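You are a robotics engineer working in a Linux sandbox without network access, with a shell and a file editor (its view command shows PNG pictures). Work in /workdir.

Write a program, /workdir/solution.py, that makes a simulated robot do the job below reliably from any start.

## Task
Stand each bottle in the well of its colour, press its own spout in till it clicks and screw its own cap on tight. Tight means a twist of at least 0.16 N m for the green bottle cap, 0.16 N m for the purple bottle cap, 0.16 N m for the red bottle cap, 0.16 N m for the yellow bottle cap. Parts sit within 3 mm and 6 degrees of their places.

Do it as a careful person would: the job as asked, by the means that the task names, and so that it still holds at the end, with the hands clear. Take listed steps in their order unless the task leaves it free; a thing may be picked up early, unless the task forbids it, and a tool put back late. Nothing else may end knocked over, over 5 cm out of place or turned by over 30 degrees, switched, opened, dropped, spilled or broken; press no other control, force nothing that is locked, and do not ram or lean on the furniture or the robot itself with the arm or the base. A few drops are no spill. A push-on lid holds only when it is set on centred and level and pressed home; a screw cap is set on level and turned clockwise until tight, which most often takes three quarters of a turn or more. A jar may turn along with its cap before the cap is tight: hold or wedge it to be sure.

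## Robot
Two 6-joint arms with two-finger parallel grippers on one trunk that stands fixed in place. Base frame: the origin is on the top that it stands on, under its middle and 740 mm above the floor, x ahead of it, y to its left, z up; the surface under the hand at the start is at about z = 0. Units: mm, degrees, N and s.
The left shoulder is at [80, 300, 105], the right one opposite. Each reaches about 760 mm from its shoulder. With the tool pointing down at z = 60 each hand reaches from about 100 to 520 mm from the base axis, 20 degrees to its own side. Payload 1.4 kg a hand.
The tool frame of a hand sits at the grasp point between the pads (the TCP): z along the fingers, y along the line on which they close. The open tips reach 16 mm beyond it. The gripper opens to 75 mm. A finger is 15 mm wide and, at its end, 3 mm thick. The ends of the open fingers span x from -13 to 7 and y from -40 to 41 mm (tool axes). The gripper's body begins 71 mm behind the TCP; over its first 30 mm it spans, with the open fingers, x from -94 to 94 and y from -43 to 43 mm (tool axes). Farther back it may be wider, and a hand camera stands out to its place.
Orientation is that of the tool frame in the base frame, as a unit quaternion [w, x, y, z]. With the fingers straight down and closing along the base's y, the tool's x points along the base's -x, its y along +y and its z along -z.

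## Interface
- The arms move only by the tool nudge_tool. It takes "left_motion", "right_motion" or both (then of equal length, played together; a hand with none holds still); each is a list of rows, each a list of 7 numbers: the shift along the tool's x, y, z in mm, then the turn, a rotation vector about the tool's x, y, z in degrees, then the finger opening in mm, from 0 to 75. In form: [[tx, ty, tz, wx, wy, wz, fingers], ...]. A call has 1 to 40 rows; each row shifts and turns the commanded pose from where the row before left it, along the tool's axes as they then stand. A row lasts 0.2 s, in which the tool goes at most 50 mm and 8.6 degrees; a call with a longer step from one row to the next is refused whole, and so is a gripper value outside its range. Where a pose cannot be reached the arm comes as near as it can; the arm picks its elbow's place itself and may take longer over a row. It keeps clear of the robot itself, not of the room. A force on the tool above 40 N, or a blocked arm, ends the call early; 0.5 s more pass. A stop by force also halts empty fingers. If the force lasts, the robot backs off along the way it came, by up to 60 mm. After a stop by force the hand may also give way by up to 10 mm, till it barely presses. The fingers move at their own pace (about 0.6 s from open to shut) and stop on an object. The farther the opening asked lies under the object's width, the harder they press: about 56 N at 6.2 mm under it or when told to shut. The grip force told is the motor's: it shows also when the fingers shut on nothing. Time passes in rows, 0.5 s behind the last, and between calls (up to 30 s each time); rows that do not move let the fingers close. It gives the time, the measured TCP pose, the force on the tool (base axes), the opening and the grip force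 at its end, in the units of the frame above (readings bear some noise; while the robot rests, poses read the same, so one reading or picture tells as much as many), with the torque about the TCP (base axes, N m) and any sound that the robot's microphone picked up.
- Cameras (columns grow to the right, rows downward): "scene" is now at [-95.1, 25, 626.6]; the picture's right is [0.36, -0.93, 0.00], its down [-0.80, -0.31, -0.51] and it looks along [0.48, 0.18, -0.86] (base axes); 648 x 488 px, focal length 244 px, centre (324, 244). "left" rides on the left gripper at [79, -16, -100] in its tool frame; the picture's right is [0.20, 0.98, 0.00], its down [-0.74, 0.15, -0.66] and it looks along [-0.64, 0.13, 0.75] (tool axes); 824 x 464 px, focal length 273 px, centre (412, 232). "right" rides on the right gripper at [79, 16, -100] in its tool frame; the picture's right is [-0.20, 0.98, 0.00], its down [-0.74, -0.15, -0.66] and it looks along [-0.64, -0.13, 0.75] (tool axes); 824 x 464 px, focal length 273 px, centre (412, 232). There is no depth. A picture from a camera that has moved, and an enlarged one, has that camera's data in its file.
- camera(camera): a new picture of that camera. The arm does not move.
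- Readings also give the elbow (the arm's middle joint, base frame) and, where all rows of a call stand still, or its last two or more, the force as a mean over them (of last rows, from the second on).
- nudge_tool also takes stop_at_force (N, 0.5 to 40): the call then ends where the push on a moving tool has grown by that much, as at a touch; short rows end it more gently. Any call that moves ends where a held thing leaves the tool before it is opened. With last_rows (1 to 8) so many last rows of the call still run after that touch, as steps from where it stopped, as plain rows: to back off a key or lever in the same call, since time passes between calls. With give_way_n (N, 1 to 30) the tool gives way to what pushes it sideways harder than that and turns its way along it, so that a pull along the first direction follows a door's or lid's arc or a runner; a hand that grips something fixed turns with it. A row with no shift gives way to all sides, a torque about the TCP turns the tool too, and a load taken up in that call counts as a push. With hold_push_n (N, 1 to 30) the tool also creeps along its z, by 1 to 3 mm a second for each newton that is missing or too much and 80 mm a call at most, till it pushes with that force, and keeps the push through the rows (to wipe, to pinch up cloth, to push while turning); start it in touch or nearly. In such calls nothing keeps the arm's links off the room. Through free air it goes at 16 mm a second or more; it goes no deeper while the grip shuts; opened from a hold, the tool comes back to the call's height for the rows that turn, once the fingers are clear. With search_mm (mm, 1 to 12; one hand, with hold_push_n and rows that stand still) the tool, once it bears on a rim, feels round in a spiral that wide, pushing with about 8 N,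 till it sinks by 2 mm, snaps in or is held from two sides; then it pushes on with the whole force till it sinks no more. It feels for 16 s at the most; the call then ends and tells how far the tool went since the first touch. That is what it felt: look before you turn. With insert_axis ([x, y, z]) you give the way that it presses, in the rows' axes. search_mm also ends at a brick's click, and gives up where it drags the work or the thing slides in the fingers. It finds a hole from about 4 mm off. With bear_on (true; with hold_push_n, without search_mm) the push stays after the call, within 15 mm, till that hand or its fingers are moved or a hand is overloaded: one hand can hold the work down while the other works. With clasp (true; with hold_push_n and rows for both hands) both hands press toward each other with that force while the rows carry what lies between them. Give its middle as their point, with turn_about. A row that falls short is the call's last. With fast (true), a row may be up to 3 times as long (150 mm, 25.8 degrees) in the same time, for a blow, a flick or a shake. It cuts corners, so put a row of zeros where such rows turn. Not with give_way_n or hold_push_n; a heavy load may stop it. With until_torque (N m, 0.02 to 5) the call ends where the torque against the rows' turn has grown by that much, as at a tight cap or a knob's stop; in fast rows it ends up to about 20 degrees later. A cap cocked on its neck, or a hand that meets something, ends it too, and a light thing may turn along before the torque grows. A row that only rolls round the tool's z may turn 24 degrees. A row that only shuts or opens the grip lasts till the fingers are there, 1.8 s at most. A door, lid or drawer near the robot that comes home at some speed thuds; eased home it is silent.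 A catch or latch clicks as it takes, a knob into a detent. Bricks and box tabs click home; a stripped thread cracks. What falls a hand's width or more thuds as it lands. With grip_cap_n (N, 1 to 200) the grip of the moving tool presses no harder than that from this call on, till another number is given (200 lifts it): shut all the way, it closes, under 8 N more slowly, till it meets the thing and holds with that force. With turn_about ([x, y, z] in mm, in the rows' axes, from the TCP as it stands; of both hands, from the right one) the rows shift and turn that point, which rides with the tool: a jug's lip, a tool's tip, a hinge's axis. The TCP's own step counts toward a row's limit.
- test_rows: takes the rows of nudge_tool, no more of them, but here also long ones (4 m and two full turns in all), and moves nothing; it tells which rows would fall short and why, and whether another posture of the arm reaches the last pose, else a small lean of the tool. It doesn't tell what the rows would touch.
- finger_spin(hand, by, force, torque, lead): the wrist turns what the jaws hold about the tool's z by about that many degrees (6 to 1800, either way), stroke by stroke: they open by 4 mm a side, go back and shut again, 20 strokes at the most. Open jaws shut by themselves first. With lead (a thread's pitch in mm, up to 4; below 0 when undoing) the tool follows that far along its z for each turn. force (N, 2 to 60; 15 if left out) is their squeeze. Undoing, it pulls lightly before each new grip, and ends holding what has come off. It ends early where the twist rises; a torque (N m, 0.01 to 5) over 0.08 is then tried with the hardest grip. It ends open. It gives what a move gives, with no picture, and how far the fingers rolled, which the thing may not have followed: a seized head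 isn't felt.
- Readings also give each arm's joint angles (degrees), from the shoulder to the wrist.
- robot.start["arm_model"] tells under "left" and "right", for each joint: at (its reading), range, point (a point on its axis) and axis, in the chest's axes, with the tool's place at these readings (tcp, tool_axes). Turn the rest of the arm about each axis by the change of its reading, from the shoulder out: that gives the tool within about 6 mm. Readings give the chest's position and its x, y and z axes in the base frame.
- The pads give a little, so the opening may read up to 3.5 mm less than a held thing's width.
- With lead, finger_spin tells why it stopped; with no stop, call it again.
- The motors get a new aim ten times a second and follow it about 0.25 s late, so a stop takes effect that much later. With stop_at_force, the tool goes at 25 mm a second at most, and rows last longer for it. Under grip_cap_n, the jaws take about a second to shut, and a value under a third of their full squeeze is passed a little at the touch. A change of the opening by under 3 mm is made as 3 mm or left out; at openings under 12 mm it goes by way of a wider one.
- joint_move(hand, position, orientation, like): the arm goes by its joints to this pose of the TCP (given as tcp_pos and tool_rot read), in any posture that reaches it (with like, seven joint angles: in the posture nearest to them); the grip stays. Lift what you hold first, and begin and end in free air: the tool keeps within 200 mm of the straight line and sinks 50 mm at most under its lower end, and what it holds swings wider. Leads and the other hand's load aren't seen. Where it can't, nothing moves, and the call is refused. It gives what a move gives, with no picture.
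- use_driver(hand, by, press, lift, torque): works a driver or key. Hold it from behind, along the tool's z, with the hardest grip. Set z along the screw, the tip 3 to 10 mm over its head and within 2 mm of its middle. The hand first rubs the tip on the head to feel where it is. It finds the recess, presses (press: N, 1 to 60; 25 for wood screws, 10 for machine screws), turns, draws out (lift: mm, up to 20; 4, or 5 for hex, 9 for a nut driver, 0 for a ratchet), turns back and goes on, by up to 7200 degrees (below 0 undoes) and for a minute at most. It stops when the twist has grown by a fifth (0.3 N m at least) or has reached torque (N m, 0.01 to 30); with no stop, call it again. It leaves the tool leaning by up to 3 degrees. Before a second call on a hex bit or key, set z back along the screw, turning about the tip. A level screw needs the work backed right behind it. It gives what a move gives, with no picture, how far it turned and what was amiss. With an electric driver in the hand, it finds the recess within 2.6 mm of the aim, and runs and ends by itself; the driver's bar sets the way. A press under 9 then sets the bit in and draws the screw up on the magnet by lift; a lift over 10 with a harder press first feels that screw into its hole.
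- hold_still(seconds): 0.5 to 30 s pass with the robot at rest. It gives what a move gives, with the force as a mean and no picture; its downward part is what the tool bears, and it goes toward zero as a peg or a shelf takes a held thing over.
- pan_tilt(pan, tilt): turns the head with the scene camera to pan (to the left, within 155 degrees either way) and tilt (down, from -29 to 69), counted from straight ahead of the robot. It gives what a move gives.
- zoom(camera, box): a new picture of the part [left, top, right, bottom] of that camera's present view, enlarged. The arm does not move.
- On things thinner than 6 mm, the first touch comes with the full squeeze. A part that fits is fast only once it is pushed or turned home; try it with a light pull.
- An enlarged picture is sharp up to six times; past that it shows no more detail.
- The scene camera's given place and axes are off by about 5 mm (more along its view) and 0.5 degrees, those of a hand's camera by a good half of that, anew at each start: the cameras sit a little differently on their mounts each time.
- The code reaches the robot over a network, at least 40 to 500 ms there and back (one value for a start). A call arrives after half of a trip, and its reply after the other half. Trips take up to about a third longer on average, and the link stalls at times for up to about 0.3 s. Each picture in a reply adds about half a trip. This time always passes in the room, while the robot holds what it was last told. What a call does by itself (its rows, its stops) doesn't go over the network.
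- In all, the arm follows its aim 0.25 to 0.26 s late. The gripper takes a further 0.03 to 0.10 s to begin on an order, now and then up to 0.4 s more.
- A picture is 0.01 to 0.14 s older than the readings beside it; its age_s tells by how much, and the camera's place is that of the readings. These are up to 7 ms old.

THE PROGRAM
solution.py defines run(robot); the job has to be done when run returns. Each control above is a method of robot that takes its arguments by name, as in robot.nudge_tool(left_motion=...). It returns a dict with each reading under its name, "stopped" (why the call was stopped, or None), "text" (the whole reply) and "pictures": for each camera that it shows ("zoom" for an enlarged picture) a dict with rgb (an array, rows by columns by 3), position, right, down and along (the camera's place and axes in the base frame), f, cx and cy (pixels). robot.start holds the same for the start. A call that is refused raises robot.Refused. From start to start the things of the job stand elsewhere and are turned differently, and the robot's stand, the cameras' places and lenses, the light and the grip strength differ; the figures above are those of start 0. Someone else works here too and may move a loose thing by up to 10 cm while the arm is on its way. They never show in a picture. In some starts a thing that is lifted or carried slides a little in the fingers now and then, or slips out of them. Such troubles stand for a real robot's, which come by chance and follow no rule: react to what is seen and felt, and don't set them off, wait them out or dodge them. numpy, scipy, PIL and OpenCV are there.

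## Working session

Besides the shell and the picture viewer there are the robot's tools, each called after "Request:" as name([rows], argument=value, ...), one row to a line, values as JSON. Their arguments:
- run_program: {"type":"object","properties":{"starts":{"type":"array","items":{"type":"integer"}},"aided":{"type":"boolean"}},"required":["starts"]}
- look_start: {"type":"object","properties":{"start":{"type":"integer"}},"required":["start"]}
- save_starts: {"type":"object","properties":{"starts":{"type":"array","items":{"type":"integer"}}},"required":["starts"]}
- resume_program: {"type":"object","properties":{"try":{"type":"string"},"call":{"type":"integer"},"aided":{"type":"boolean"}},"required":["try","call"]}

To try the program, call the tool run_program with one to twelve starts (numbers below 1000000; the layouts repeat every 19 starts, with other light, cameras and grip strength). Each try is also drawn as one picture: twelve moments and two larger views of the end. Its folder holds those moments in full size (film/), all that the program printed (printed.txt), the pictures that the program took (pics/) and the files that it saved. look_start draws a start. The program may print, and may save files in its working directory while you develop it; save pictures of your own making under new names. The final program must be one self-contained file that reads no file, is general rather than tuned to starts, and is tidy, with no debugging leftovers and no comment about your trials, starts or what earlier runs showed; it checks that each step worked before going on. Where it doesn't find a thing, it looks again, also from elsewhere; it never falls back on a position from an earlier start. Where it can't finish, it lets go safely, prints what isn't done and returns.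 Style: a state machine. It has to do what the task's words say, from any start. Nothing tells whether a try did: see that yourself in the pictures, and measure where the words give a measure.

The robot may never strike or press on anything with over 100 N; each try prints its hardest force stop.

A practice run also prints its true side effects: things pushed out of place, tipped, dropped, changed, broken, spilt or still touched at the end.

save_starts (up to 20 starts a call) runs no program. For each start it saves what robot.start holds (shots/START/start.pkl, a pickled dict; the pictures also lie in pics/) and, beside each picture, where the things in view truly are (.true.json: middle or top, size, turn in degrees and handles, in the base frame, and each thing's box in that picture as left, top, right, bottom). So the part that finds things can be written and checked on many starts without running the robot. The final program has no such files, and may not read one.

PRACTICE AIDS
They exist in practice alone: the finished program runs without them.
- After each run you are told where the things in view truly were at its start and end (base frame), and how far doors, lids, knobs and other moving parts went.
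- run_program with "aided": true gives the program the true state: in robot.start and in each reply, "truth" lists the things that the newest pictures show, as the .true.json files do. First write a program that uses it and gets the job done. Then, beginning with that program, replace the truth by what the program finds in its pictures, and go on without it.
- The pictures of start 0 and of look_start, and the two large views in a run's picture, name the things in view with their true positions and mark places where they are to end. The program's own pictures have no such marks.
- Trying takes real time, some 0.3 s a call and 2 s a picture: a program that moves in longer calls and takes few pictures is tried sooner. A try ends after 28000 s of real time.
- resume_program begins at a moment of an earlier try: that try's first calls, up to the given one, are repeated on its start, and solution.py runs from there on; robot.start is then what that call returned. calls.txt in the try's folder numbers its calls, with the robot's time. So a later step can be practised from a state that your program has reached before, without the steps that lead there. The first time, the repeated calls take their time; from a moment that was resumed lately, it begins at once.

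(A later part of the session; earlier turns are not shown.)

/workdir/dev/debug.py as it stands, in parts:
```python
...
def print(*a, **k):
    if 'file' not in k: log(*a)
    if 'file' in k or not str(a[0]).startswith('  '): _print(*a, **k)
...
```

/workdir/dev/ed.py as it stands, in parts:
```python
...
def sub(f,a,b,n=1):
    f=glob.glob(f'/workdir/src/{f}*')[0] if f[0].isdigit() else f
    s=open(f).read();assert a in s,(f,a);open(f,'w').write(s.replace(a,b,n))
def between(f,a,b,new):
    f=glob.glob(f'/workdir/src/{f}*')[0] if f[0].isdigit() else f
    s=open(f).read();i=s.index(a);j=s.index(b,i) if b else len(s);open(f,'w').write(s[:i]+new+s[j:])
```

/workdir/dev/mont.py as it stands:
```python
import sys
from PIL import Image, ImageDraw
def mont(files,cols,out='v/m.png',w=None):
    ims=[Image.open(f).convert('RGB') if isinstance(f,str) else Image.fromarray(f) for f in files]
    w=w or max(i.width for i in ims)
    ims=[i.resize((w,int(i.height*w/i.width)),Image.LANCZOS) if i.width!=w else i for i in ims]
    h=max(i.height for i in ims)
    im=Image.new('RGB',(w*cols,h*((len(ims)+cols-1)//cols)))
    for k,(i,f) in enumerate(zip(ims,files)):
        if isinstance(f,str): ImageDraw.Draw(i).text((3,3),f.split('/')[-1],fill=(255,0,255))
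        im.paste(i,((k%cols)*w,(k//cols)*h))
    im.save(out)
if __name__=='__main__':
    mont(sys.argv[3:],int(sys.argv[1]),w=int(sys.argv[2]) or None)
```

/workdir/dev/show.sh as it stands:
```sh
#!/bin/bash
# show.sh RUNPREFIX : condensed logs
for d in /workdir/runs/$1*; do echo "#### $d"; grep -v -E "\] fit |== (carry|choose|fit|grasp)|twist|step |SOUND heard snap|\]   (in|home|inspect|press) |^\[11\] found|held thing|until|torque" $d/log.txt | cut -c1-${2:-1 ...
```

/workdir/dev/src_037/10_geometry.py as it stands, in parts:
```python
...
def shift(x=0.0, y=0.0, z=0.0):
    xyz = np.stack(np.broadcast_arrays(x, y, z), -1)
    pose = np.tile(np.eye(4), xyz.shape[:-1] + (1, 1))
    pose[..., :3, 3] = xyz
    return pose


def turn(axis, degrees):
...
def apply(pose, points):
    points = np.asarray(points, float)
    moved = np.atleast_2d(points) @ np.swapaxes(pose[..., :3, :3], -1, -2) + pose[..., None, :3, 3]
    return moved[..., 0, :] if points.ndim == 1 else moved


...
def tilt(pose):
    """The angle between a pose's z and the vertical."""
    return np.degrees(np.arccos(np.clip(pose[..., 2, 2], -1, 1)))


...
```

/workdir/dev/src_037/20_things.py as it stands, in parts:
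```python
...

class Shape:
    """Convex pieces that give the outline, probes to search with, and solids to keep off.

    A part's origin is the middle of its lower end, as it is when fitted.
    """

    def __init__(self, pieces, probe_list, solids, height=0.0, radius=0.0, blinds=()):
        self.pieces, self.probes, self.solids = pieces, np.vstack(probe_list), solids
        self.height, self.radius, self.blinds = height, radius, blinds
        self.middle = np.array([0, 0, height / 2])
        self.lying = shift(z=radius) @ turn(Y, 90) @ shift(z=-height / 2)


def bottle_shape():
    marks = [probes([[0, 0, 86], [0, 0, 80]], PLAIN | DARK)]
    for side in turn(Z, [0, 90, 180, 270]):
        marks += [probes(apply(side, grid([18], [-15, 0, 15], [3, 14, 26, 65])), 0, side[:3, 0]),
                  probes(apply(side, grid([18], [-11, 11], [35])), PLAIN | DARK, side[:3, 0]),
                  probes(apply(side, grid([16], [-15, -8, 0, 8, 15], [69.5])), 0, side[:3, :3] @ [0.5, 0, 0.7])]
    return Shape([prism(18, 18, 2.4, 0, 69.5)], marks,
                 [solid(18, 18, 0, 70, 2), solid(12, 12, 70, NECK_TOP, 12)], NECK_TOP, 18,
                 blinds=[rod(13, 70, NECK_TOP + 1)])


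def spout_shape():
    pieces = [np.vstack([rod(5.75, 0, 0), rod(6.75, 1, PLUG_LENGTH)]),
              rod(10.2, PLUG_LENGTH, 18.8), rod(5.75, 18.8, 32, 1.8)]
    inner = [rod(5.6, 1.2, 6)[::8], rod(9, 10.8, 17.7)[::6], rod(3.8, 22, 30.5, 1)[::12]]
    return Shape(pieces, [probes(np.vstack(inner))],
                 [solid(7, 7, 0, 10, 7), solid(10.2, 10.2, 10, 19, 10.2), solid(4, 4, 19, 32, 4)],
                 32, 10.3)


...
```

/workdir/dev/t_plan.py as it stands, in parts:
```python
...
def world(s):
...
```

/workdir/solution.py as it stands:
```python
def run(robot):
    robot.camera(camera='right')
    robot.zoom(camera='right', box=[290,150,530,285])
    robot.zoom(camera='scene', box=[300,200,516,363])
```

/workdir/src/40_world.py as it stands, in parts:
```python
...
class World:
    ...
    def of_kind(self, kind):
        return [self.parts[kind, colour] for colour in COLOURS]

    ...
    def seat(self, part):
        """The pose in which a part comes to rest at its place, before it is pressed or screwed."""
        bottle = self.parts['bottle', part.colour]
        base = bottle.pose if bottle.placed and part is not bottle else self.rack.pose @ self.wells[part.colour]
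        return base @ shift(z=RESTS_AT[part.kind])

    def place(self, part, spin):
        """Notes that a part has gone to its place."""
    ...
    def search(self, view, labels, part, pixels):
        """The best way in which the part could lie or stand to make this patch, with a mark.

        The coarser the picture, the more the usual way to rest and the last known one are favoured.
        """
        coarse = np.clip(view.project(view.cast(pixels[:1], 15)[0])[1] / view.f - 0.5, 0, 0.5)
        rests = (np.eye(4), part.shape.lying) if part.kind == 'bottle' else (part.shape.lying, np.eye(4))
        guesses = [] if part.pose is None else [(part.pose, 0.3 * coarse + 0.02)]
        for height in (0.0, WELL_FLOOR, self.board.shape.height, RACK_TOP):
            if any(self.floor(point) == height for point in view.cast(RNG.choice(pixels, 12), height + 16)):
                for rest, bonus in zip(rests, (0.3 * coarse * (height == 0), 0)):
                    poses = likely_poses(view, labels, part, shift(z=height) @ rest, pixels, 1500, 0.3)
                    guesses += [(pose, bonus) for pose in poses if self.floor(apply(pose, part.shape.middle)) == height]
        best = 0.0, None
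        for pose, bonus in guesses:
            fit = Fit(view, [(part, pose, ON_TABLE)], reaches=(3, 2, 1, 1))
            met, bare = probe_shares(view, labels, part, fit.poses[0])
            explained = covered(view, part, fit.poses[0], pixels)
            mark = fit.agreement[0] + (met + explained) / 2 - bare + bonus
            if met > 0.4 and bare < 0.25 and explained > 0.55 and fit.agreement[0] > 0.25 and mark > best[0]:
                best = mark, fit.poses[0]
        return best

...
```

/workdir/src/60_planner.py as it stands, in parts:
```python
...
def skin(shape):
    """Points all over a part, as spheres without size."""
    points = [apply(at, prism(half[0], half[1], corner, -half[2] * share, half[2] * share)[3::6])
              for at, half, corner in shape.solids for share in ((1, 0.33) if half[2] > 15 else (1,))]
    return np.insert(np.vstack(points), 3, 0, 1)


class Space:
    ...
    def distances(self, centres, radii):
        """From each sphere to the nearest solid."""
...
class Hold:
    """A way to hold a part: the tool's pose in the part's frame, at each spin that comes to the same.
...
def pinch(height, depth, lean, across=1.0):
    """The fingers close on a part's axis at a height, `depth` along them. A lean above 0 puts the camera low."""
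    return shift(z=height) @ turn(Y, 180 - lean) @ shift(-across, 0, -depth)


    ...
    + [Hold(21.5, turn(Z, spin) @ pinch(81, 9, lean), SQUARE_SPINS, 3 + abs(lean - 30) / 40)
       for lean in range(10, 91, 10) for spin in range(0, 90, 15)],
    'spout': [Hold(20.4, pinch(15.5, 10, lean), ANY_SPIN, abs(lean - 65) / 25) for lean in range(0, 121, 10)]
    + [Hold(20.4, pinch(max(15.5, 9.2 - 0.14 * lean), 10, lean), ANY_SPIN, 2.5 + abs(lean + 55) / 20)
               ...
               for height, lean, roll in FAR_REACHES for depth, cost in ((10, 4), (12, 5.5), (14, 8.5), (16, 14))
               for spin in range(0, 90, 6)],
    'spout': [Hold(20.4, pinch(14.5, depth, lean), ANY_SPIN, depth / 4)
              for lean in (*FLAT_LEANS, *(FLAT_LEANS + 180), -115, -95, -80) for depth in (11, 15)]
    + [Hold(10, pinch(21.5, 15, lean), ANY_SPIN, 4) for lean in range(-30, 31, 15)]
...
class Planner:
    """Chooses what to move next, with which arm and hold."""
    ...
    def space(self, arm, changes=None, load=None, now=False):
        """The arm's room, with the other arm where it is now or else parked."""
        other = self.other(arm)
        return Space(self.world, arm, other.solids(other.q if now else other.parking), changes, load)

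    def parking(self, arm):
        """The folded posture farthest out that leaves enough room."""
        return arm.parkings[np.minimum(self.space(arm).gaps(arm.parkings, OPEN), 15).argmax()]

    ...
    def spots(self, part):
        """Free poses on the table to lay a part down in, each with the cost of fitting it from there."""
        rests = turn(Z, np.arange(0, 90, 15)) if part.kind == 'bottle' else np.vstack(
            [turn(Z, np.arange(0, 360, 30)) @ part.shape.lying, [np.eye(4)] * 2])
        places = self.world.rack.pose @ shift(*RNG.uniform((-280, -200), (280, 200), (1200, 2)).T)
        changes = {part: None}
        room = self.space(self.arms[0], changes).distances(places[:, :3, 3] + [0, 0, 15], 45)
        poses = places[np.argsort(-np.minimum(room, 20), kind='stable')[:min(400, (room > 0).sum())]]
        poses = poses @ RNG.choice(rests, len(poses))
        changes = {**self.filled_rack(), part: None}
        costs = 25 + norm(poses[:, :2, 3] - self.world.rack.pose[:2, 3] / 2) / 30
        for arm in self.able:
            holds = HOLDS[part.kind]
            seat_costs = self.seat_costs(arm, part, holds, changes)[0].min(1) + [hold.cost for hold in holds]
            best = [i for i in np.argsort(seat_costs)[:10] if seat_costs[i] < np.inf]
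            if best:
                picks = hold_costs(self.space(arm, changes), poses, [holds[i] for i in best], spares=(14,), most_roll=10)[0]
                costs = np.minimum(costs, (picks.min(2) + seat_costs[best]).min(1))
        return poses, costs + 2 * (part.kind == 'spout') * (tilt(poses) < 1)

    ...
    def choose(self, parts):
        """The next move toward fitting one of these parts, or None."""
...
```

View /workdir/v/m.png

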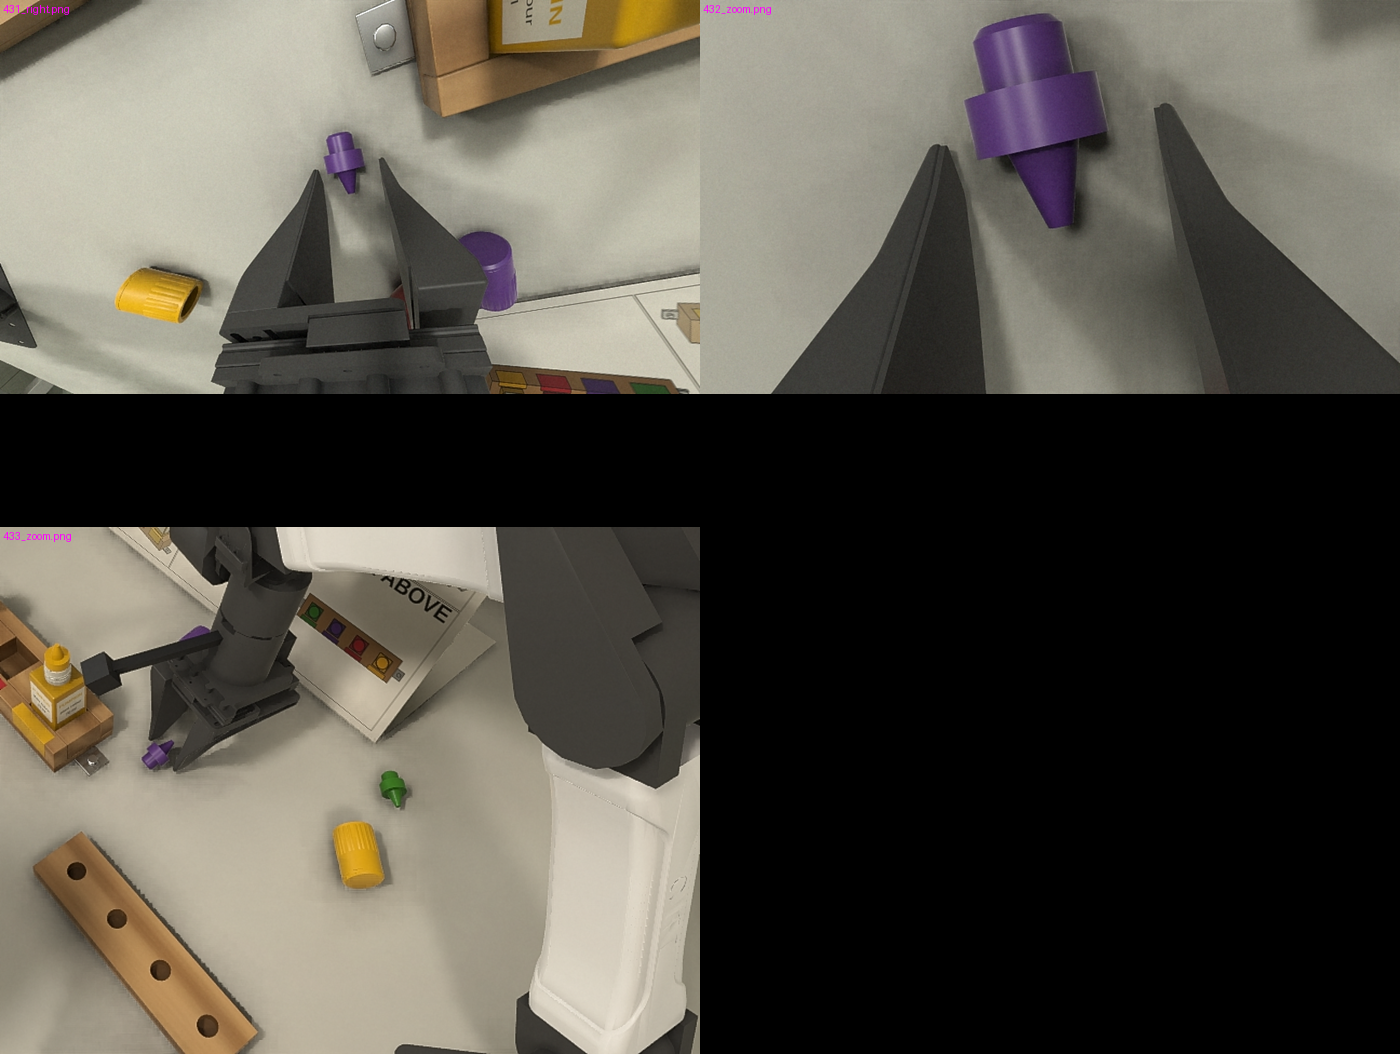

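```bash
cd /workdir; cat src/30_vision.py; cat dev/t_plan.py | head -40; cat dev/ed.py
```

```text
# ---------------------------------------------------------------- vision

EDGE_NOISE = 0.2                # of an outline, per stretch of EDGE_STRETCH
EDGE_STRETCH = 8.0
EDGE_CONTRAST = 8.0             # the least step in colour across an edge
FIXED = np.full(6, 1e-3)        # spreads of a pose: three shifts, three turns
ON_TABLE = np.array([20, 20, 0.1, 0.1, 0.1, 20])
CUT_OFF = np.array([20, 20, 0.1, 0.1, 0.1, 0.5])                # seen in part, its turn doesn't show well
SEATED = np.array([0.7, 0.7, 0.2, 0.3, 0.3, 1.5])
ON_BOTTLE = np.array([1, 1, 5, 1, 1, 1e-3])
LEVEL = np.array([20, 20, 1e-3, 1e-3, 1e-3, 20])


def white_of(rgb):
    """The colour cast of a picture, from its bright grey parts."""
    pixels = rgb[::3, ::3].reshape(-1, 3).astype(np.float32) + 1
    high, low = pixels.max(1), pixels.min(1)
    grey = (high > 0.75 * np.percentile(high, 90)) & (high - low < 0.25 * high) & (high < 250)
    if grey.sum() < 100:
        return np.ones(3)
    return np.median(pixels[grey] / pixels[grey].mean(1, keepdims=True), 0)


def camera_pose(picture):
    axes = np.column_stack([picture['right'], picture['down'], picture['along']])
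    return make_pose(Rotation.from_matrix(axes), picture['position'])


def stitch(tiles):
    """Joins enlarged parts of one view into one picture."""
    cx, cy = (max(tile[key] for tile in tiles) for key in ('cx', 'cy'))
    corners = [(round(cy - tile['cy']), round(cx - tile['cx'])) for tile in tiles]
    height, width = tiles[0]['rgb'].shape[:2]
    rgb = np.zeros((*(np.max(corners, 0) + (height, width)), 3), np.uint8)
    for (top, left), tile in zip(corners, tiles):
        rgb[top:top + height, left:left + width] = tile['rgb']
    return dict(tiles[0], rgb=rgb, cx=cx, cy=cy)


def sample(image, pixels, how=cv2.INTER_LINEAR):
    pixels = pixels.astype(np.float32)
    return cv2.remap(image, pixels[..., 0], pixels[..., 1], how, borderMode=cv2.BORDER_REPLICATE)


class View:
    """A picture with its camera's pose and a colour label for each pixel."""

    def __init__(self, picture, white, pose):
        self.pose, self.f = pose, picture['f']
        self.centre = np.array([picture['cx'], picture['cy']]) - 0.5
        self.size = np.array(picture['rgb'].shape[1::-1])
        self.rgb = cv2.GaussianBlur(picture['rgb'] / np.float32(white), (0, 0), 0.7)
        hue, saturation, value = cv2.split(cv2.cvtColor(self.rgb, cv2.COLOR_RGB2HSV))
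        self.labels = np.where(value < 0.45 * np.percentile(value[::4, ::4], 80), DARK, PLAIN).astype(np.uint8)
        for bits, low, high, least in ((WOOD, 18, 40, 0.27), (1, 85, 135, 0.27), (2, 250, 330, 0.18),
                                       (4, 335, 370, 0.22), (8, 35.5, 55, 0.45)):
            self.labels[((hue - low) % 360 < high - low) & (saturation > least)
                        & (saturation * value > 12)] = bits

    def project(self, points):
        """Pixels and depths of points."""
        local = apply(inv(self.pose), points)
        depth = np.maximum(local[..., 2], 1e-3)
        return self.centre + self.f * local[..., :2] / depth[..., None], depth

    def in_front(self, piece):
        """The vertices of that part of a convex piece which is in front of the lens."""
        depth = apply(inv(self.pose), piece)[:, Z] - 10
        front, behind = np.flatnonzero(depth > 0), np.flatnonzero(depth <= 0)
        shares = depth[front, None] / (depth[front, None] - depth[behind])
        cuts = piece[front, None] + shares[..., None] * (piece[behind] - piece[front, None])
        return np.vstack([piece[front], cuts.reshape(-1, 3)])

    def shows(self, pixels, border=0):
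        return ((pixels >= border) & (pixels < self.size - 1 - border)).all(-1)

    def distance(self, thing):
        return norm(thing.middle - self.pose[:3, 3])

    def frames(self, thing):
        """Whether all of the thing is within the picture."""
        return self.shows(self.project(apply(thing.pose, np.vstack(thing.shape.pieces)))[0]).all()

    def cast(self, pixels, height):
        """Where the rays through pixels come down to a height."""
        rays = np.insert((pixels - self.centre) / self.f, 2, 1, 1) @ self.pose[:3, :3].T
        length = (height - self.pose[2, 3]) / np.minimum(rays[:, 2], -1e-3)
        return self.pose[:3, 3] + length[:, None] * rays

    def wipe(self, labels, faces, pose, margin):
        """Takes the labels of some faces out, where these are in the picture."""
        for pieces, bits in faces:
            for piece in pieces:
                pixels, depth = self.project(self.in_front(apply(pose, piece)))
                if len(pixels):
                    hull = cv2.convexHull(np.round(pixels).astype(np.int32))
                    mask = np.zeros_like(labels)
                    cv2.fillConvexPoly(mask, hull, bits)
                    cv2.polylines(mask, [hull], True, bits, 1 + min(99, int(2 * margin * self.f / depth.mean())))
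                    labels &= ~mask


def probe_counts(view, labels, thing, poses):
    """For each pose, how many probes fall on their labels, on bare background, and in sight at all."""
    table = thing.shape.probes
    wanted = np.where(table[:, 6] > 0, table[:, 6], thing.bits).astype(np.uint8)
    pixels, _ = view.project(apply(poses, table[:, :3]))
    eye = apply(inv(poses), view.pose[:3, 3])
    facing = (eye @ table[:, 3:6].T - (table[:, :3] * table[:, 3:6]).sum(1)) / norm(eye)[:, None]
    weights = np.where(table[:, 3:6].any(1), np.maximum(facing - 0.1, 0), 1)
    seen = sample(labels, pixels, cv2.INTER_NEAREST) * view.shows(pixels)
    met = seen & wanted > 0
    return (weights * met).sum(-1), (weights * (~met & (seen == PLAIN))).sum(-1), weights.sum(-1) + 1e-6


def probe_shares(view, labels, thing, pose):
    (met,), (bare,), (total,) = probe_counts(view, labels, thing, pose[None])
    return met / total, bare / total


def likely_poses(view, labels, thing, rest, pixels, tries, least):
    """Slides and turns the thing, resting as given, to the few places that suit this patch best."""
    table = thing.shape.probes
    anchors = table[table[:, 6] < PLAIN, :3]
    yaw = RNG.uniform(0, 360, tries)
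    anchor = apply(turn(Z, yaw) @ rest, RNG.choice(anchors, (tries, 1)))[:, 0]
    places = np.column_stack([(view.cast(RNG.choice(pixels, tries), anchor[:, 2]) - anchor)[:, :2], yaw])

    def poses(places):
        return shift(places[:, 0], places[:, 1]) @ turn(Z, places[:, 2]) @ rest

    def score(places):
        met, bare, total = probe_counts(view, labels, thing, poses(places))
        return (met - bare / 2) / (np.percentile(total, 90) + 1e-6)

    size = np.ptp(anchors, axis=0).max()
    scores = score(places)
    sector = (yaw // 45).astype(int)
    places = places[[np.where(sector == i, scores, -9).argmax() for i in range(8)]]
    for scale in (1, 0.7, 0.5, 0.35, 0.25):
        steps = RNG.normal(size=(len(places), 60, 3)) * [size**0.5, size**0.5, 110 / size**0.5] * scale * 0.7
        steps[:, 0] = 0
        tried = places[:, None] + steps
        scores = score(tried.reshape(-1, 3)).reshape(len(places), -1)
        places = tried[np.arange(len(places)), scores.argmax(1)]
    scores = scores.max(1)
    return [poses(places)[i] for i in np.argsort(-scores)[:4] if scores[i] > max(least, scores.max() - 0.15)]


def likely_step(view, things, covariance):
    """The step of the camera, within its doubt, that brings the things' probes onto their labels."""
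    root, best = np.linalg.cholesky(covariance), np.zeros(6)
    for scale in (1.3, 0.6, 0.4, 0.25, 0.15):
        tried = best + scale * RNG.normal(size=(800, 6))
        moves = inv(nudged(np.eye(4), tried @ root.T, view.pose[:3, 3]))
        costs = 0.15 * norm(tried)**2
        for thing in things:
            met, bare, _ = probe_counts(view, view.labels, thing, moves @ thing.pose)
            costs += (bare - met) * (0.3 if thing.colour else 1)
        best = tried[np.argsort(costs)[:6]].mean(0)
    return root @ best


def blobs(view, labels, bits, least_area):
    """The pixels of each patch of these labels that is large enough, in mm^2 on the table."""
    count, index, stats, middles = cv2.connectedComponentsWithStats((labels & bits > 0).astype(np.uint8))
    spots = view.cast(np.nan_to_num(middles), 15)
    area = stats[:, 4] * (view.project(spots)[1] / view.f)**2
    for i in 1 + np.flatnonzero(((area > least_area) & (stats[:, 4] > 20) & (norm(spots) < 1200))[1:]):
        left, top, width, height = stats[i, :4]
        yield np.argwhere(index[top:top + height, left:left + width] == i)[:, ::-1] + [left, top]


def covered(view, thing, pose, pixels):
    """The share of these pixels that the thing would cover."""
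    mask = np.full_like(view.labels, thing.bits)
    view.wipe(mask, thing.faces, pose, 1)
    return (mask[pixels[:, 1], pixels[:, 0]] == 0).mean()


def outline(view, pieces, blinds=()):
    """Points on the outline of convex pieces, with the outward direction in the picture."""
    hulls = []
    for piece in [*pieces, *blinds]:
        piece = view.in_front(piece)
        if len(piece):
            pixels = view.project(piece)[0]
            order = cv2.convexHull(pixels.astype(np.float32), returnPoints=False).ravel()
            sides = np.roll(pixels[order], -1, 0) - pixels[order]
            hulls.append((piece[order], pixels[order], sides[:, ::-1] * [1, -1] / (norm(sides)[:, None] + 1e-9)))
    points, normals = [np.zeros((0, 3))], [np.zeros((0, 2))]
    for corners, _, outward in hulls[:max(0, len(hulls) - len(blinds))]:
        sides = np.roll(corners, -1, 0) - corners
        ends = np.cumsum(norm(sides))
        along = np.arange(0.5, ends[-1], 1.0)
        i = np.searchsorted(ends, along)
        on = corners[i] + sides[i] * (1 - (ends[i] - along) / norm(sides)[i])[:, None]
        pixels = view.project(on)[0]
        free = view.shows(pixels, 4)
        for other, other_pixels, other_outward in hulls:
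            if other is not corners:
                free &= ((pixels + outward[i]) @ other_outward.T - (other_pixels * other_outward).sum(1)).max(1) > 0.5
        points.append(on[free])
        normals.append(outward[i][free])
    return np.vstack(points), np.vstack(normals)


def find_edges(view, bits, pixels, normals, reach):
    """How far out along each normal the labels end, in pixels; NaN where no clear edge is near."""
    rows = np.arange(len(pixels))
    steps = np.arange(-np.ceil(reach) - 2, np.ceil(reach) + 3)
    labels = sample(view.labels, pixels[:, None] + steps[:, None] * normals[:, None], cv2.INTER_NEAREST)
    inside = labels & bits > 0
    ends = inside[:, :-3] & inside[:, 1:-2] & ~inside[:, 2:-1] & ~inside[:, 3:] & (labels[:, 3:] > 0)
    nearest = np.where(ends, np.abs(steps[1:-2] + 0.5), np.inf).argmin(1)
    coarse = steps[nearest + 1] + 0.5
    fine = np.arange(-3.5, 3.6, 0.5)
    line = pixels[:, None] + (coarse[:, None] + fine)[..., None] * normals[:, None]
    colours = sum(sample(view.rgb, line + aside * normals[:, None, ::-1] * [1, -1]) for aside in (-1, 0, 1))
    slope = norm(colours[:, 2:] - colours[:, :-2])
    peak = slope[:, 1:-1].argmax(1) + 1
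    before, top, after = (slope[rows, peak + i] for i in (-1, 0, 1))
    vertex = np.clip(0.5 * (before - after) / np.minimum(before - 2 * top + after, -1e-6), -1, 1)
    clear = ends[rows, nearest] & (norm(colours[:, 0] - colours[:, -1]) > 3 * EDGE_CONTRAST)
    return np.where(clear, coarse + fine[peak + 1] + 0.5 * vertex, np.nan)


def outline_misses(view, thing, pose, reach):
    """Outline points, the way outward at each, the gap to the edge, and whether nothing hides it."""
    found = [np.zeros((0, 8))]
    for pieces, bits in thing.faces:
        points, normals = outline(view, [apply(pose, piece) for piece in pieces],
                                  [apply(pose, piece) for piece in thing.blinds])
        if len(points):
            pixels, depth = view.project(points)
            gaps = find_edges(view, bits, pixels, normals, 1 + reach * view.f / np.median(depth))
            lean = -(normals * (pixels - view.centre)).sum(1) / view.f
            ways = np.column_stack([normals, lean]) @ view.pose[:3, :3].T
            within = sample(view.labels, (pixels - 2 * normals)[None], cv2.INTER_NEAREST)[0]
            found.append(np.column_stack([points, ways, gaps * depth / view.f, within & (bits | PLAIN) > 0]))
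    found = np.vstack(found)
    return found[:, :3], found[:, 3:6], found[:, 6], found[:, 7]


class Fit:
    """Moves a camera and things, each within its spread, till outlines lie on the picture's edges.

    `poses` and `agreement` (the share of the outline that was met) follow the order of
    `guesses`, which are (thing, pose, spread); `step` and `covariance` are the camera's.
    """

    def __init__(self, view, guesses, camera_covariance=np.diag(FIXED**2), reaches=(5, 3, 2, 1, 1),
                 first=np.zeros(6)):
        start = view.pose
        self.poses = [pose for _, pose, _ in guesses]
        pivots = [start[:3, 3]] + [apply(pose, thing.shape.middle) for thing, pose, _ in guesses]
        prior = np.diag(np.concatenate([np.zeros(6)] + [spread**-2.0 for _, _, spread in guesses]))
        prior[:6, :6] = inv(camera_covariance)
        steps = np.append(first, np.zeros(len(prior) - 6))
        view.pose = nudged(start, first, pivots[0])
        for reach in reaches:
            rows, gaps, self.agreement = [np.zeros((0, len(prior)))], [[]], []
            for i, (thing, _, _) in enumerate(guesses, 1):
                points, ways, gap, in_sight = outline_misses(view, thing, self.poses[i - 1], reach)
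                row = np.zeros((len(gap), len(prior)))
                for k, sign in ((0, -1), (i, 1)):
                    lever = points - pivots[k] - steps[6 * k:6 * k + 3]
                    row[:, 6 * k:6 * k + 6] = sign * np.hstack([ways, np.radians(np.cross(lever, ways))])
                slack = 0.5 + 0.5 * view.project(pivots[i])[1] / view.f
                self.agreement.append(np.nansum(np.exp(-0.5 * (gap / slack)**2)) / max((0.5 + 0.5 * in_sight).sum(), 50))
                rows.append(row[np.isfinite(gap)])
                gaps.append(gap[np.isfinite(gap)])
            rows, gaps, change = np.vstack(rows), np.concatenate(gaps), np.zeros(len(prior))
            for tolerance in reach * np.array([1, 0.5, 0.3, 0.3]):
                weights = 1 / (1 + ((gaps - rows @ change) / tolerance)**2)**2
                weights /= EDGE_STRETCH * max(EDGE_NOISE, reach / 8)**2
                information = prior + rows.T @ (weights[:, None] * rows)
                change = np.linalg.solve(information, rows.T @ (weights * gaps) - prior @ steps)
            steps += change
            view.pose, *self.poses = (nudged(pose, step, pivot) for pose, step, pivot in zip(
                [start] + [pose for _, pose, _ in guesses], steps.reshape(-1, 6), pivots))
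        self.step, self.covariance = steps[:6], inv(information)[:6, :6]
        self.camera, view.pose = view.pose, start


def rib_contrast(view, cap, pose):
    """Above 0 if the cap's ribs are at the end that this pose takes for the open one."""
    eye = apply(inv(pose), view.pose[:3, 3])
    angle = np.arctan2(eye[1], eye[0]) + np.radians(np.arange(-51, 52, 1.5))
    roughness = []
    for heights in (np.arange(3, 19), np.arange(26, 42)):
        points = np.column_stack([np.tile(16 * np.cos(angle), 16), np.tile(16 * np.sin(angle), 16),
                                  np.repeat(heights, len(angle))])
        pixels = view.project(apply(pose, points))[0].reshape(16, -1, 2)
        own = (sample(view.labels, pixels, cv2.INTER_NEAREST) == cap.bits) & view.shows(pixels)
        lines = sample(view.rgb, pixels).sum(2).reshape(2, 8, -1).mean(1)
        own = own.reshape(2, 8, -1).all(1)
        bends = np.abs(lines[:, :-8] - 2 * lines[:, 4:-4] + lines[:, 8:])[own[:, :-8] & own[:, 4:-4] & own[:, 8:]]
        if len(bends) < 30:
            return 0.0
        roughness.append(np.percentile(bends, 60) + 1)
    return np.log(roughness[0] / roughness[1])


def take_picture(robot, camera, pose, points=None, margin=0.0):
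    """A camera's whole picture, or the part that shows the points with a margin, enlarged."""
    if points is None:
        return robot.camera(camera=camera)['pictures'][camera]
    whole = robot.start['pictures'][camera]
    size = np.array(whole['rgb'].shape[1::-1])
    local = apply(inv(pose), np.atleast_2d(points))
    depth = np.maximum(local[:, 2:], 30)
    low, high = (np.clip(size / 2 + whole['f'] * (local[:, :2] + way) / depth, 0, size) for way in (-margin, margin))
    low, high = low.min(0), high.max(0)
    half = size / 2 * np.clip(((high - low) / size).max(), 1 / 6, 1)
    middle = np.clip((low + high) / 2, half, size - half)
    return robot.zoom(camera=camera, box=[round(edge) for edge in (*(middle - half), *(middle + half))])['pictures']['zoom']
exec(open('dev/lib.py').read())
import os
class Rob:
    def __init__(s,n): s.start=pickle.load(open(f'shots/{n}/start.pkl','rb'))
def setq(a,q):
    M=a.base@chain(np.array(q,float))[3];a.reply={a.side+'_tcp_pos':M[:3,3],a.side+'_tool_rot':np.roll(Rotation.from_matrix(M[:3,:3]).as_quat(),1),a.side+'_grip_width':75};a.aim=a.reading=M
def world(s):
    f=f'data/w{s}.pkl';d=pickle.load(open(f'data/m{s}.pkl','rb'))
    if not os.path.exists(f):
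        p=stitch(d['tiles']);v=View(p,white_of(d['full']['rgb']),camera_pose(p));w=World();w.find_fixtures(v);w.update(v)
        e=np.median([p.middle-d['truth'][tname(p)]['centre'] for p in w.parts.values() if p.pose is not None and tname(p) in d['truth']],0)
        P={t.name:shift(-e[0],-e[1])@t.pose for t in w.things()}
        P.update({p.name:tpose(p,d['truth'][tname(p)]) for p in w.parts.values() if tname(p) in d['truth']});pickle.dump(P,open(f,'wb'))
    P=pickle.load(open(f,'rb'));w=World()
    for t in (w.rack,w.board,w.leaflet,*w.parts.values()): t.pose=P.get(t.name)
    w.wells={c:shift(x,0,WELL_FLOOR) for c,x in zip(COLOURS,WELL_X)}
    r=Rob(s);arms=[Arm(r,h) for h in('left','right')]
    for a in arms: setq(a,[58*a.sign,-20,12,82,0,0])
    return w,arms
if __name__=='__main__':
  for s in map(int,sys.argv[1:]):
    t0=time.time();w,arms=world(s);out=[]
    for kind,z in(('bottle',0),('spout',NECK_TOP-PLUG_LENGTH+3),('cap',CAP_SEAT+8)):
        todo=[w.parts[kind,c] for c in COLOURS]
        while todo:
            R=[]
            for p in todo:
                T=w.rack.pose@w.wells[p.colour]@shift(z=z)
                for a,o in(arms,arms[::-1]):
                    sp=Space(w,a,o,[p]+[w.parts[k,p.colour] for k in('bottle','spout')]*0);H=HOLDS[kind]
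                    A=hold_costs(sp,p.pose,H)[0].min(1)
                    sp=Space(w,a,o,[p]+[w.parts['bottle',p.colour]]*(kind=='spout'));B=hold_costs(sp,T,H)[0].min(1)
                    C=A+B+[h.cost for h in H];i=C.argmin();R.append((C[i],p,a.side[0],H[i],T,A.min()))
            c,p,side,h,T,_=min(R,key=lambda r:r[0])
            out.append(f'{p.colour[0]}{kind[0]}:{side}{h.lean}{"n"*(h.width==23)}/{c:.0f}' if c<99 else f'{p.colour[0]}{kind[0]}:STAGE({min(r[5] for r in R if r[1] is p):.0f})')
            p.pose=T;todo.remove(p)
    print(s,f'{time.time()-t0:.0f}s',' '.join(out))
import glob
def sub(f,a,b,n=1):
    f=glob.glob(f'/workdir/src/{f}*')[0] if f[0].isdigit() else f
    s=open(f).read();assert a in s,(f,a);open(f,'w').write(s.replace(a,b,n))
def between(f,a,b,new):
    f=glob.glob(f'/workdir/src/{f}*')[0] if f[0].isdigit() else f
    s=open(f).read();i=s.index(a);j=s.index(b,i) if b else len(s);open(f,'w').write(s[:i]+new+s[j:])
```

```bash
cd /workdir; python - <<'E'
exec(open('dev/ed.py').read())
between('20','class Shape:','def bottle_shape','''class Shape:
    """Convex pieces that give the outline, probes to search with, and solids to keep off.

    A part's origin is the middle of its lower end, as it is when fitted. Its rests are the poses
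    in which it can stand or lie on the table, leaning as given; the usual one comes first.
    """

    def __init__(self, pieces, probe_list, solids, height=0.0, radius=0.0, leans=(), blinds=()):
        self.pieces, self.probes, self.solids = pieces, np.vstack(probe_list), solids
        self.height, self.radius, self.blinds = height, radius, blinds
        self.middle = np.array([0, 0, height / 2])
        poses = turn(Y, leans) @ shift(z=-height / 2)
        self.rests = [shift(z=-apply(pose, np.vstack(pieces))[:, Z].min()) @ pose for pose in poses]


''')
sub('20','''NECK_TOP, 18,
                 blinds=''','''NECK_TOP, 18,
                 (0, 90), blinds=''')
sub('20','''                 32, 10.3)''','''                 32, 10.3, (90, 0, 122.5, 68.4))''')
sub('20','44, 16)\n','44, 16, (90, 0))\n')
sub('40','''        rests = (np.eye(4), part.shape.lying) if part.kind == 'bottle' else (part.shape.lying, np.eye(4))
''','')
sub('40','zip(rests, (0.3 * coarse * (height == 0), 0))','zip(part.shape.rests, (0.3 * coarse * (height == 0), 0, -0.08, -0.08))')
E
grep -n "lying" src/*.py dev/debug.py dev/lib.py; cat dev/lib.py | head -30
```

```text
src/60_planner.py:327:            [turn(Z, np.arange(0, 360, 30)) @ part.shape.lying, [np.eye(4)] * 2])
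import glob,pickle,sys,time,json
for f in sorted(glob.glob('/workdir/src/[0-9]*.py')): exec(compile(open(f).read(),f,'exec'))
sys.path.insert(0,'/workdir/dev')
from mont import mont
np.set_printoptions(precision=1,suppress=True,linewidth=170)
def draw(v,things,poses=None):
    im=np.clip(v.rgb,0,255).astype(np.uint8)
    for k,t in enumerate(things):
        M=t.pose if poses is None else poses[k]
        if M is None: continue
        for pieces,_ in t.faces:
            P,_=outline(v,[apply(M,p) for p in pieces])
            for p in v.project(P)[0]: cv2.circle(im,tuple(np.round(p).astype(int)),0,(0,255,255))
    return im
def tname(p): return p.name.replace('cap','bottle cap')
def tpose(p,t):
    c=t['centre'];h=p.shape.height
    if t['tilt']>45: return shift(c[0],c[1],p.shape.radius+t['foot_top_z'][0])@turn(Z,t['yaw']+180)@turn(Y,90)@shift(z=-h/2)
    return shift(c[0],c[1],t['foot_top_z'][0])@turn(Z,t['yaw'])
```

```bash
cd /workdir; python - <<'E'
exec(open('dev/ed.py').read())
between('60',"        rests = turn(Z, np.arange(0, 90, 15)) if part.kind","        places = self.world.rack.pose @ shift(*RNG","")
sub('60',"        poses = poses @ RNG.choice(rests, len(poses))\n","""        unusual = 0.6 * (tilt(part.pose) > 45) if part.kind == 'bottle' else 0.15
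        rests = RNG.choice(part.shape.rests[:2], len(poses), p=(1 - unusual, unusual))
        poses = poses @ turn(Z, RNG.choice(ANY_SPIN, len(poses))) @ rests
""")
sub('60',"""       for lean in range(10, 91, 10) for spin in range(0, 90, 15)],""","""       for lean in range(10, 91, 10) for spin in range(0, 90, 15)]
    + [Hold(36, pinch(50, 6, lean), SQUARE_SPINS, 4.5) for lean in range(-90, 91, 10) if abs(lean) > 20],""")
sub('60',"""               for spin in range(0, 90, 6)],""","""               for spin in range(0, 90, 6)]
    + [Hold(36, pinch(height, depth, lean), SQUARE_SPINS, 5) for height, depth in ((15, 8), (35, 8), (58, 12))
       for lean in range(-165, 166, 15) if abs(lean) > 10],""")
E
cat > dev/t_lying.py <<'E'
exec(open('dev/t_plan.py').read().split("if __name__")[0])
good=n=0
for k in range(int(sys.argv[1]),int(sys.argv[2])):
    s=k%19;r=np.random.default_rng(k)
    t0=time.time();w,arms=world(s);pl=Planner(w,arms);out=[]
    for a in arms: a.calibrated=True;a.parking=pl.parking(a)
    B=w.of_kind('bottle');r.shuffle(B);i=r.integers(4);b=B[i]
    for o in B[:i]: w.place(o,np.eye(4));o.done=True
    sp=pl.space(arms[0],{b:None});P=skin(b.shape)
    while True:
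        u=r.uniform(0,1)**2;c=b.middle*(1-u)+u*w.seat(b)[:3,3]+r.normal(size=3)*35
        M=shift(c[0],c[1])@turn(Z,r.uniform(0,360))@b.shape.rests[1]
        if sp.distances(apply(M,P[:,:3]),0).min()>0.5: break
    b.pose=M;ok=False
    for _ in range(14):
        parts=w.due()
        if not parts or parts[0].kind!='bottle': ok=b.done;break
        m=pl.choose(parts)
        if not m: out.append('STUCK '+','.join(p.name for p in parts));break
        p,a=m.part,m.arm;p.tries+=1
        tag=f'{p.colour[0]}{p.kind[0]}{a.side[0].upper()}{m.cost:.0f}'+('' if m.goal is None else 's' if tilt(m.goal)<45 else 'l')+('n' if m.hold.width==21.5 else '')
        if m.goal is not None: p.pose=m.goal
        else: w.place(p,np.eye(4));p.done=True
        out.append(tag.upper() if p is b else tag)
    good+=ok;n+=1
    print(k,s,b.colour,c[:2].round(),round(np.degrees(np.arctan2(M[1,2],M[0,2]))),f'{time.time()-t0:.0f}s',' '.join(out),flush=True)
print(good,n)
E
(python dev/t_lying.py 0 19 > v/l1.txt &  python dev/t_lying.py 19 38 > v/l2.txt; wait); cat v/l1.txt v/l2.txt
```

```text
0 0 green [584. 478.] -97 9s pcL7l pbL2 GBL4 ybL6n
1 1 green [607. 300.] 119 64s ysL18s rbL2 pbL2 ybL2 GBL5
2 2 red [ 348. -382.] -42 5s gbL2 pbR2 RBR6
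3 3 yellow [639. 240.] 155 13s pbL2 rbL2 gbL2 YBL10
4 4 red [306. 350.] 63 1s RBL6
5 5 green [478. 120.] 84 2s GBL4
6 6 yellow [395. 270.] -115 2s rbL2 pbL2 YBR7
7 7 yellow [718. 345.] -2 2s YBL13L YBL5
8 8 green [312. 104.] 93 2s GBL5
9 9 green [572. 404.] -50 5s rbL3 pbL4 GBL10N
10 10 red [481.  48.] 52 3s ybL2 gbL2 pbL3 RBL12N
11 11 purple [657. 217.] 25 4s rbL2 gbL3 PBL37L PBL10N
12 12 green [635. 232.] -119 1s GBL8N
13 13 green [549. 145.] -67 7s GBL12L GBL4
14 14 yellow [489. -65.] 82 7s pbR2 rbR2 YBR10N
15 15 purple [434. 277.] -101 26s PBL11L PBL4
16 16 green [216. 642.] -45 17s gsL18s ybL2 rbL3 GBL9
17 17 green [536. 304.] 30 7s rbL2 pbL2 ybL2 GBL11L GBL4
18 18 red [404. 264.] 69 14s ybL2 pbL3 RBL4
19 19
19 0 purple [622. 239.] -166 12s pcL7l rbR2 gbL3 PBL12S PBL2
20 1 red [452. 316.] 2 48s RBL34L RBL9N
21 2 yellow [ 236. -294.] -118 4s rbR3 YBR4
22 3 purple [518. 152.] 67 21s rbL2 gbL2 ybL5 PBR11L PBL4
23 4 yellow [821. 402.] 78 7s gbL2 pbL3 gsL7l STUCK yellow bottle
24 5 purple [296. 151.] -45 8s ybL2 gbL2 PBR16
25 6 purple [464. 102.] -145 4s rbL2 ybL2 gbL2 PBL13N
26 7 red [695. 229.] -132 3s pbL2 gbL2 ybL6n RBL11N
27 8 purple [ 255. -122.] 72 7s PBL9L PBR3
28 9 green [498. 376.] 64 2s GBL11N
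29 10 green [580. 329.] 142 1s pbL3 GBL14N
30 11 purple [668. 310.] 39 4s ybL2 rbL2 PBL34L PBR12N
31 12 purple [674. 208.] -6 5s ybL2 rbL2 gbL3 PBL12L PBL4
32 13 yellow [426. 265.] -118 10s gbL2 pbL3 YBL13N
33 14 red [135. -26.] -71 5s ybR2 RBR12
34 15 green [618. 274.] -43 25s GBL11L GBL4
35 16 green [193. 580.] -151 9s GBL10
36 17 purple [343. 232.] -123 3s ybL2 rbL2 PBL5
37 18 red [466. 319.] -108 10s ybL2 RBL12N
18 19
```

```bash
cd /workdir; cat dev/debug.py build.py; for r in 0 10; do sh dev/show.sh 038_start$r 130 | grep -n "DROP\|no way" | head -3; done
```

```text
# ================= DEV ONLY
import pickle, base64, zlib, time, traceback
np.set_printoptions(precision=1, suppress=True, linewidth=170)
LOG = open('log.txt', 'w'); G = dict(n=0, truth={}, job=None, pic=0)
def log(*a):
    print(f'[{G["n"]}]', *a, file=LOG); LOG.flush()
class Rob:
    def __init__(s, r): s.r = r; s.start = r.start; s.Refused = r.Refused
    def __getattr__(s, k):
        f = getattr(s.r, k)
        def g(**kw):
            G['n'] += 1
            r = f(**kw); G['last'] = r
            for t in r.get('truth') or (): G['truth'][t['name']] = t
            if k in ('nudge_tool', 'joint_move'):
                h = 'left' if 'left_motion' in kw or kw.get('hand') == 'left' else 'right'
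                G.setdefault('trace', []).append((G['n'], h, {a: b for a, b in kw.items()}, {a: b for a, b in r.items() if a not in ('pictures', 'truth')}))
                if r['stopped'] or any('out of reach' in key for key in r): log('STOP', r['stopped'], [(key, r[key]) for key in r if 'out of reach' in key])
                for key in r:
                    if 'sound' in key or 'hear' in key: log('SOUND', key, r[key])
            return r
        return g
def overlay(v, items, tag):
    im = np.clip(v.rgb, 0, 255).astype(np.uint8)
    for t, M in items:
        for pieces, _ in t.faces:
            P, _ = outline(v, [apply(M, p) for p in pieces])
            for p in v.project(P)[0]: cv2.circle(im, tuple(np.round(p).astype(int)), 0, (0, 255, 255))
    cv2.imwrite(f'd{G["n"]:04d}_{tag}.jpg', im[..., ::-1], [1, 92])
_fit = Fit.__init__
def _f(s, view, guesses, camera_covariance=np.diag(FIXED**2), reaches=(5, 3, 2, 1, 1), first=np.zeros(6)):
    _fit(s, view, guesses, camera_covariance, reaches, first)
    if (reaches[-1] == 0.6 or reaches[0] == 6) and DEBUG:
        log('fit', s.step, np.sqrt(np.diag(s.covariance))[:3], ' '.join(f'{t.name}:{a:.2f}' + (str((M - M0)[:3, 3]) if t.held is not None else '') for (t, M0, _), M, a in zip(guesses, s.poses, s.agreement)))
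        p, view.pose = view.pose, s.camera
        overlay(view, [(g[0], M) for g, M in zip(guesses, s.poses)], 'fit'); view.pose = p
Fit.__init__ = _f
_rec = World.record
def _r(s, view, part, pose):
    old = part.pose; _rec(s, view, part, pose)
    if old is None: log('found', part.name, part.middle, f'tilt {tilt(part.pose):.0f} ev {part.evidence:.2f}')
    elif old[:3, 2] @ part.pose[:3, 2] < 0.9 or norm(apply(old, part.shape.middle) - part.middle) > 12: log('changed', part.name, apply(old, part.shape.middle), part.middle, f'dot {old[:3, 2] @ part.pose[:3, 2]:.1f} ev {part.evidence:.2f}')
World.record = _r
class P(pickle.Pickler):
    def persistent_id(s, o): return 'R' if isinstance(o, Rob) else ('C', o.__name__) if isinstance(o, type) and globals().get(o.__name__) is o and o.__module__ == Job.__module__ else None
class U(pickle.Unpickler):
    def persistent_load(s, i): return G['rob'] if i == 'R' else globals()[i[1]]
_step = Job.step
def _s(job, state):
    for a in job.arms: a.reply = {k: v for k, v in a.reply.items() if k not in ('pictures', 'truth', 'arm_model')}
    with open(f's{G["n"]:04d}_{state.__name__}.pkl', 'wb') as f: P(f).dump((job, state.__name__, G['n']))
    m = job.move; t0 = time.process_time()
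    log('==', state.__name__, *([m.part.name, m.arm.side, 'stage' if m.goal is not None else '', f'cost {m.cost:.1f} w{m.hold.width} o{m.opening} pitch {tilt(m.tool) - 90:.0f}'] if m and state.__name__ in ('approach', 'grasp') else []), f't={G.get("last", {}).get("time", 0):.0f} cpu={t0:.0f}')
    if STOP(job, state.__name__): return None
    def wrapped():
        try: return state()
        except Exception as e:
            if not isinstance(e, Trouble): log(traceback.format_exc()); G['crashes'] = G.get('crashes', 0) + 1
            raise
    wrapped.__name__ = state.__name__
    if G.get('crashes', 0) > 1: return None
    return _step(job, wrapped)
Job.step = _s
_print = print
def print(*a, **k):
    if 'file' not in k: log(*a)
    if 'file' in k or not str(a[0]).startswith('  '): _print(*a, **k)
def run(robot):
    G['rob'] = r = Rob(robot)
    try:
        if RESUME:
            import io
            job, name, G['n'] = U(io.BytesIO(zlib.decompress(base64.b64decode(RESUME)))).load()
            r.start = dict(robot.start, pictures={k: dict(rgb=np.zeros(s, np.uint8), f=f) for k, (s, f) in CAMS.items()})
            G['job'] = job
            for t in (job.world.rack, job.world.board, job.world.leaflet, *job.world.parts.values()):
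                if not hasattr(t, 'seen_from'): t.seen_from = np.inf
            for a in job.arms:
                if not hasattr(a, 'first_q'): a.first_q = np.array([0, 25, -16, 81, 0, 0.]); a.calibrations = 1
            if not hasattr(job, 'part'): job.part = job.move.part
            G['head'] = r.start['head pan, tilt'] = robot.start.get('head pan, tilt')
            state = getattr(job, FIRST or name)
            while state: state = job.step(state)
        else:
            G['job'] = job = Job(r); job.run()
    except Exception: _print(traceback.format_exc()[-1500:]); log(traceback.format_exc())
    pickle.dump(G.get('trace'), open('trace.pkl', 'wb'))
    _print('calls', G['n'], 'done', ''.join(p.colour[0] + p.kind[0] + ' ' for p in G['job'].world.parts.values() if p.done))
"""build.py final | build.py [--stop EXPR] [--resume RUN CALL] [--first STATE] [--extra FILE] [--quiet]"""
import sys,glob,base64,zlib,json,argparse
ap=argparse.ArgumentParser();ap.add_argument('mode',nargs='?');ap.add_argument('--stop',default='False');ap.add_argument('--resume',nargs=2);ap.add_argument('--first');ap.add_argument('--extra');ap.add_argument('--quiet',action='store_true');a=ap.parse_args()
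s=''.join(open(f).read() for f in sorted(glob.glob('/workdir/src/[0-9]*.py')))
if a.mode!='final':
    R=C=None
    if a.resume:
        d=glob.glob(f'/workdir/runs/{a.resume[0]}*')[0];f=sorted(glob.glob(f'{d}/s{int(a.resume[1]):04d}_*.pkl'));print(f);f=([g for g in f if a.first and a.first in g] or f)[0];R=base64.b64encode(zlib.compress(open(f,'rb').read())).decode()
        st=d.split('start')[-1]
        d0=[x for x in sorted(glob.glob(f'/workdir/runs/*_start{st}')) if glob.glob(x+'/pics/000_scene.json')][0]
        C={k:((488,648,3) if k=='scene' else (464,824,3),json.load(open(f'{d0}/pics/000_{k}.json'))['f']) for k in('scene','left','right')}
    s+=open('/workdir/dev/debug.py').read()+f'\nDEBUG={not a.quiet}\nRESUME={R!r}\nCAMS={C!r}\nFIRST={a.first!r}\nSTOP=lambda job,state:({a.stop})\n'
    if a.extra: s+=open(a.extra).read()
open('/workdir/solution.py','w').write(s);compile(s,'s','exec')
10:[132] DROP purple bottle [571.5 259.9  73.2] 
22:[265] choose: no way to take the purple bottle
25:[266] choose: no way to take the purple bottle
8:[99] DROP red bottle [435.5 103.8  54.2] 
17:[250] choose: no way to take the red bottle
20:[251] choose: no way to take the red bottle
```

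```bash
cd /workdir; python - <<'E'
exec(open('dev/ed.py').read())
sub('dev/debug.py',"                if not hasattr(t, 'seen_from'): t.seen_from = np.inf\n","                t.shape = SHAPES[t.kind]\n")
E
ls runs/038_start0/s0{1[3-9],2[0-6]}*choose* runs/038_start10/s0{09,1,2[0-5]}*choose*; python build.py --resume 038_start6 232 --first choose --stop "all(b.done for b in job.world.of_kind('bottle'))"
```

```text
runs/038_start0/s0135_choose.pkl
runs/038_start0/s0184_choose.pkl
runs/038_start0/s0189_choose.pkl
runs/038_start0/s0232_choose.pkl
runs/038_start0/s0263_choose.pkl
runs/038_start0/s0265_choose.pkl
runs/038_start0/s0266_choose.pkl
runs/038_start10/s0102_choose.pkl
runs/038_start10/s0143_choose.pkl
runs/038_start10/s0186_choose.pkl
runs/038_start10/s0215_choose.pkl
runs/038_start10/s0248_choose.pkl
runs/038_start10/s0250_choose.pkl
runs/038_start10/s0251_choose.pkl
runs/038_start10/s0252_choose.pkl
runs/038_start10/s0253_choose.pkl
runs/038_start10/s0254_choose.pkl
runs/038_start10/s0255_choose.pkl
['/workdir/runs/038_start6/s0232_approach.pkl']ls: cannot access 'runs/038_start10/s009*choose*': No such file or directory
```

Request:
resume_program(try="038_start6", call=232)

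```text
start 6: the program ran to its end; ended at 485 s after 82 calls; force stops 0; side effects: none; picture: runs/040_start6/film.png
truly, at the start (base frame, mm): green bottle middle [322.0, 231.0, 44.0], turned 0.0 degrees; purple bottle middle [478.0, 83.0, 44.0], turned -38.0 degrees; red bottle middle [545.0, 312.0, 44.0], turned 97.0 degrees; yellow bottle middle [409.0, 260.0, 44.0], turned 141.0 degrees; green spout middle [300.0, -222.0, 11.0], turned 7.0 degrees; green bottle cap middle [389.0, 27.0, 16.0], turned -162.0 degrees; purple spout middle [219.0, -102.0, 11.0], turned 131.0 degrees; purple bottle cap middle [429.0, -47.0, 16.0], turned -40.0 degrees; red spout middle [292.0, 182.0, 11.0], turned -36.0 degrees; red bottle cap middle [363.0, -82.0, 16.0], turned 87.0 degrees; yellow spout middle [52.0, 86.0, 11.0], turned -175.0 degrees; yellow bottle cap middle [232.0, -184.0, 16.0], turned 7.0 degrees; bottle leaflet middle [567.0, -130.0, 133.0], turned -134.0 degrees; spout board middle [140.0, -13.0, 8.0], turned -135.0 degrees
truly, at the end (base frame, mm): green bottle middle [493.0, 226.0, 52.0], turned -45.0 degrees; purple bottle middle [442.0, 176.0, 52.0], turned -45.0 degrees; red bottle middle [391.0, 125.0, 52.0], turned -135.0 degrees; yellow bottle middle [338.0, 74.0, 52.0], turned 135.0 degrees; green spout middle [300.0, -222.0, 11.0], turned 7.0 degrees; green bottle cap middle [389.0, 27.0, 16.0], turned -162.0 degrees; purple spout middle [219.0, -102.0, 11.0], turned 131.0 degrees; purple bottle cap middle [429.0, -47.0, 16.0], turned -40.0 degrees; red spout middle [292.0, 182.0, 11.0], turned -36.0 degrees; red bottle cap middle [363.0, -82.0, 16.0], turned 87.0 degrees; yellow spout middle [52.0, 86.0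, 11.0], turned -175.0 degrees; yellow bottle cap middle [232.0, -184.0, 16.0], turned 7.0 degrees; spout board middle [140.0, -13.0, 8.0], turned -135.0 degrees; bottle leaflet middle [567.0, -130.0, 133.0], turned -134.0 degrees
calls 314 done gb pb rb yb
```

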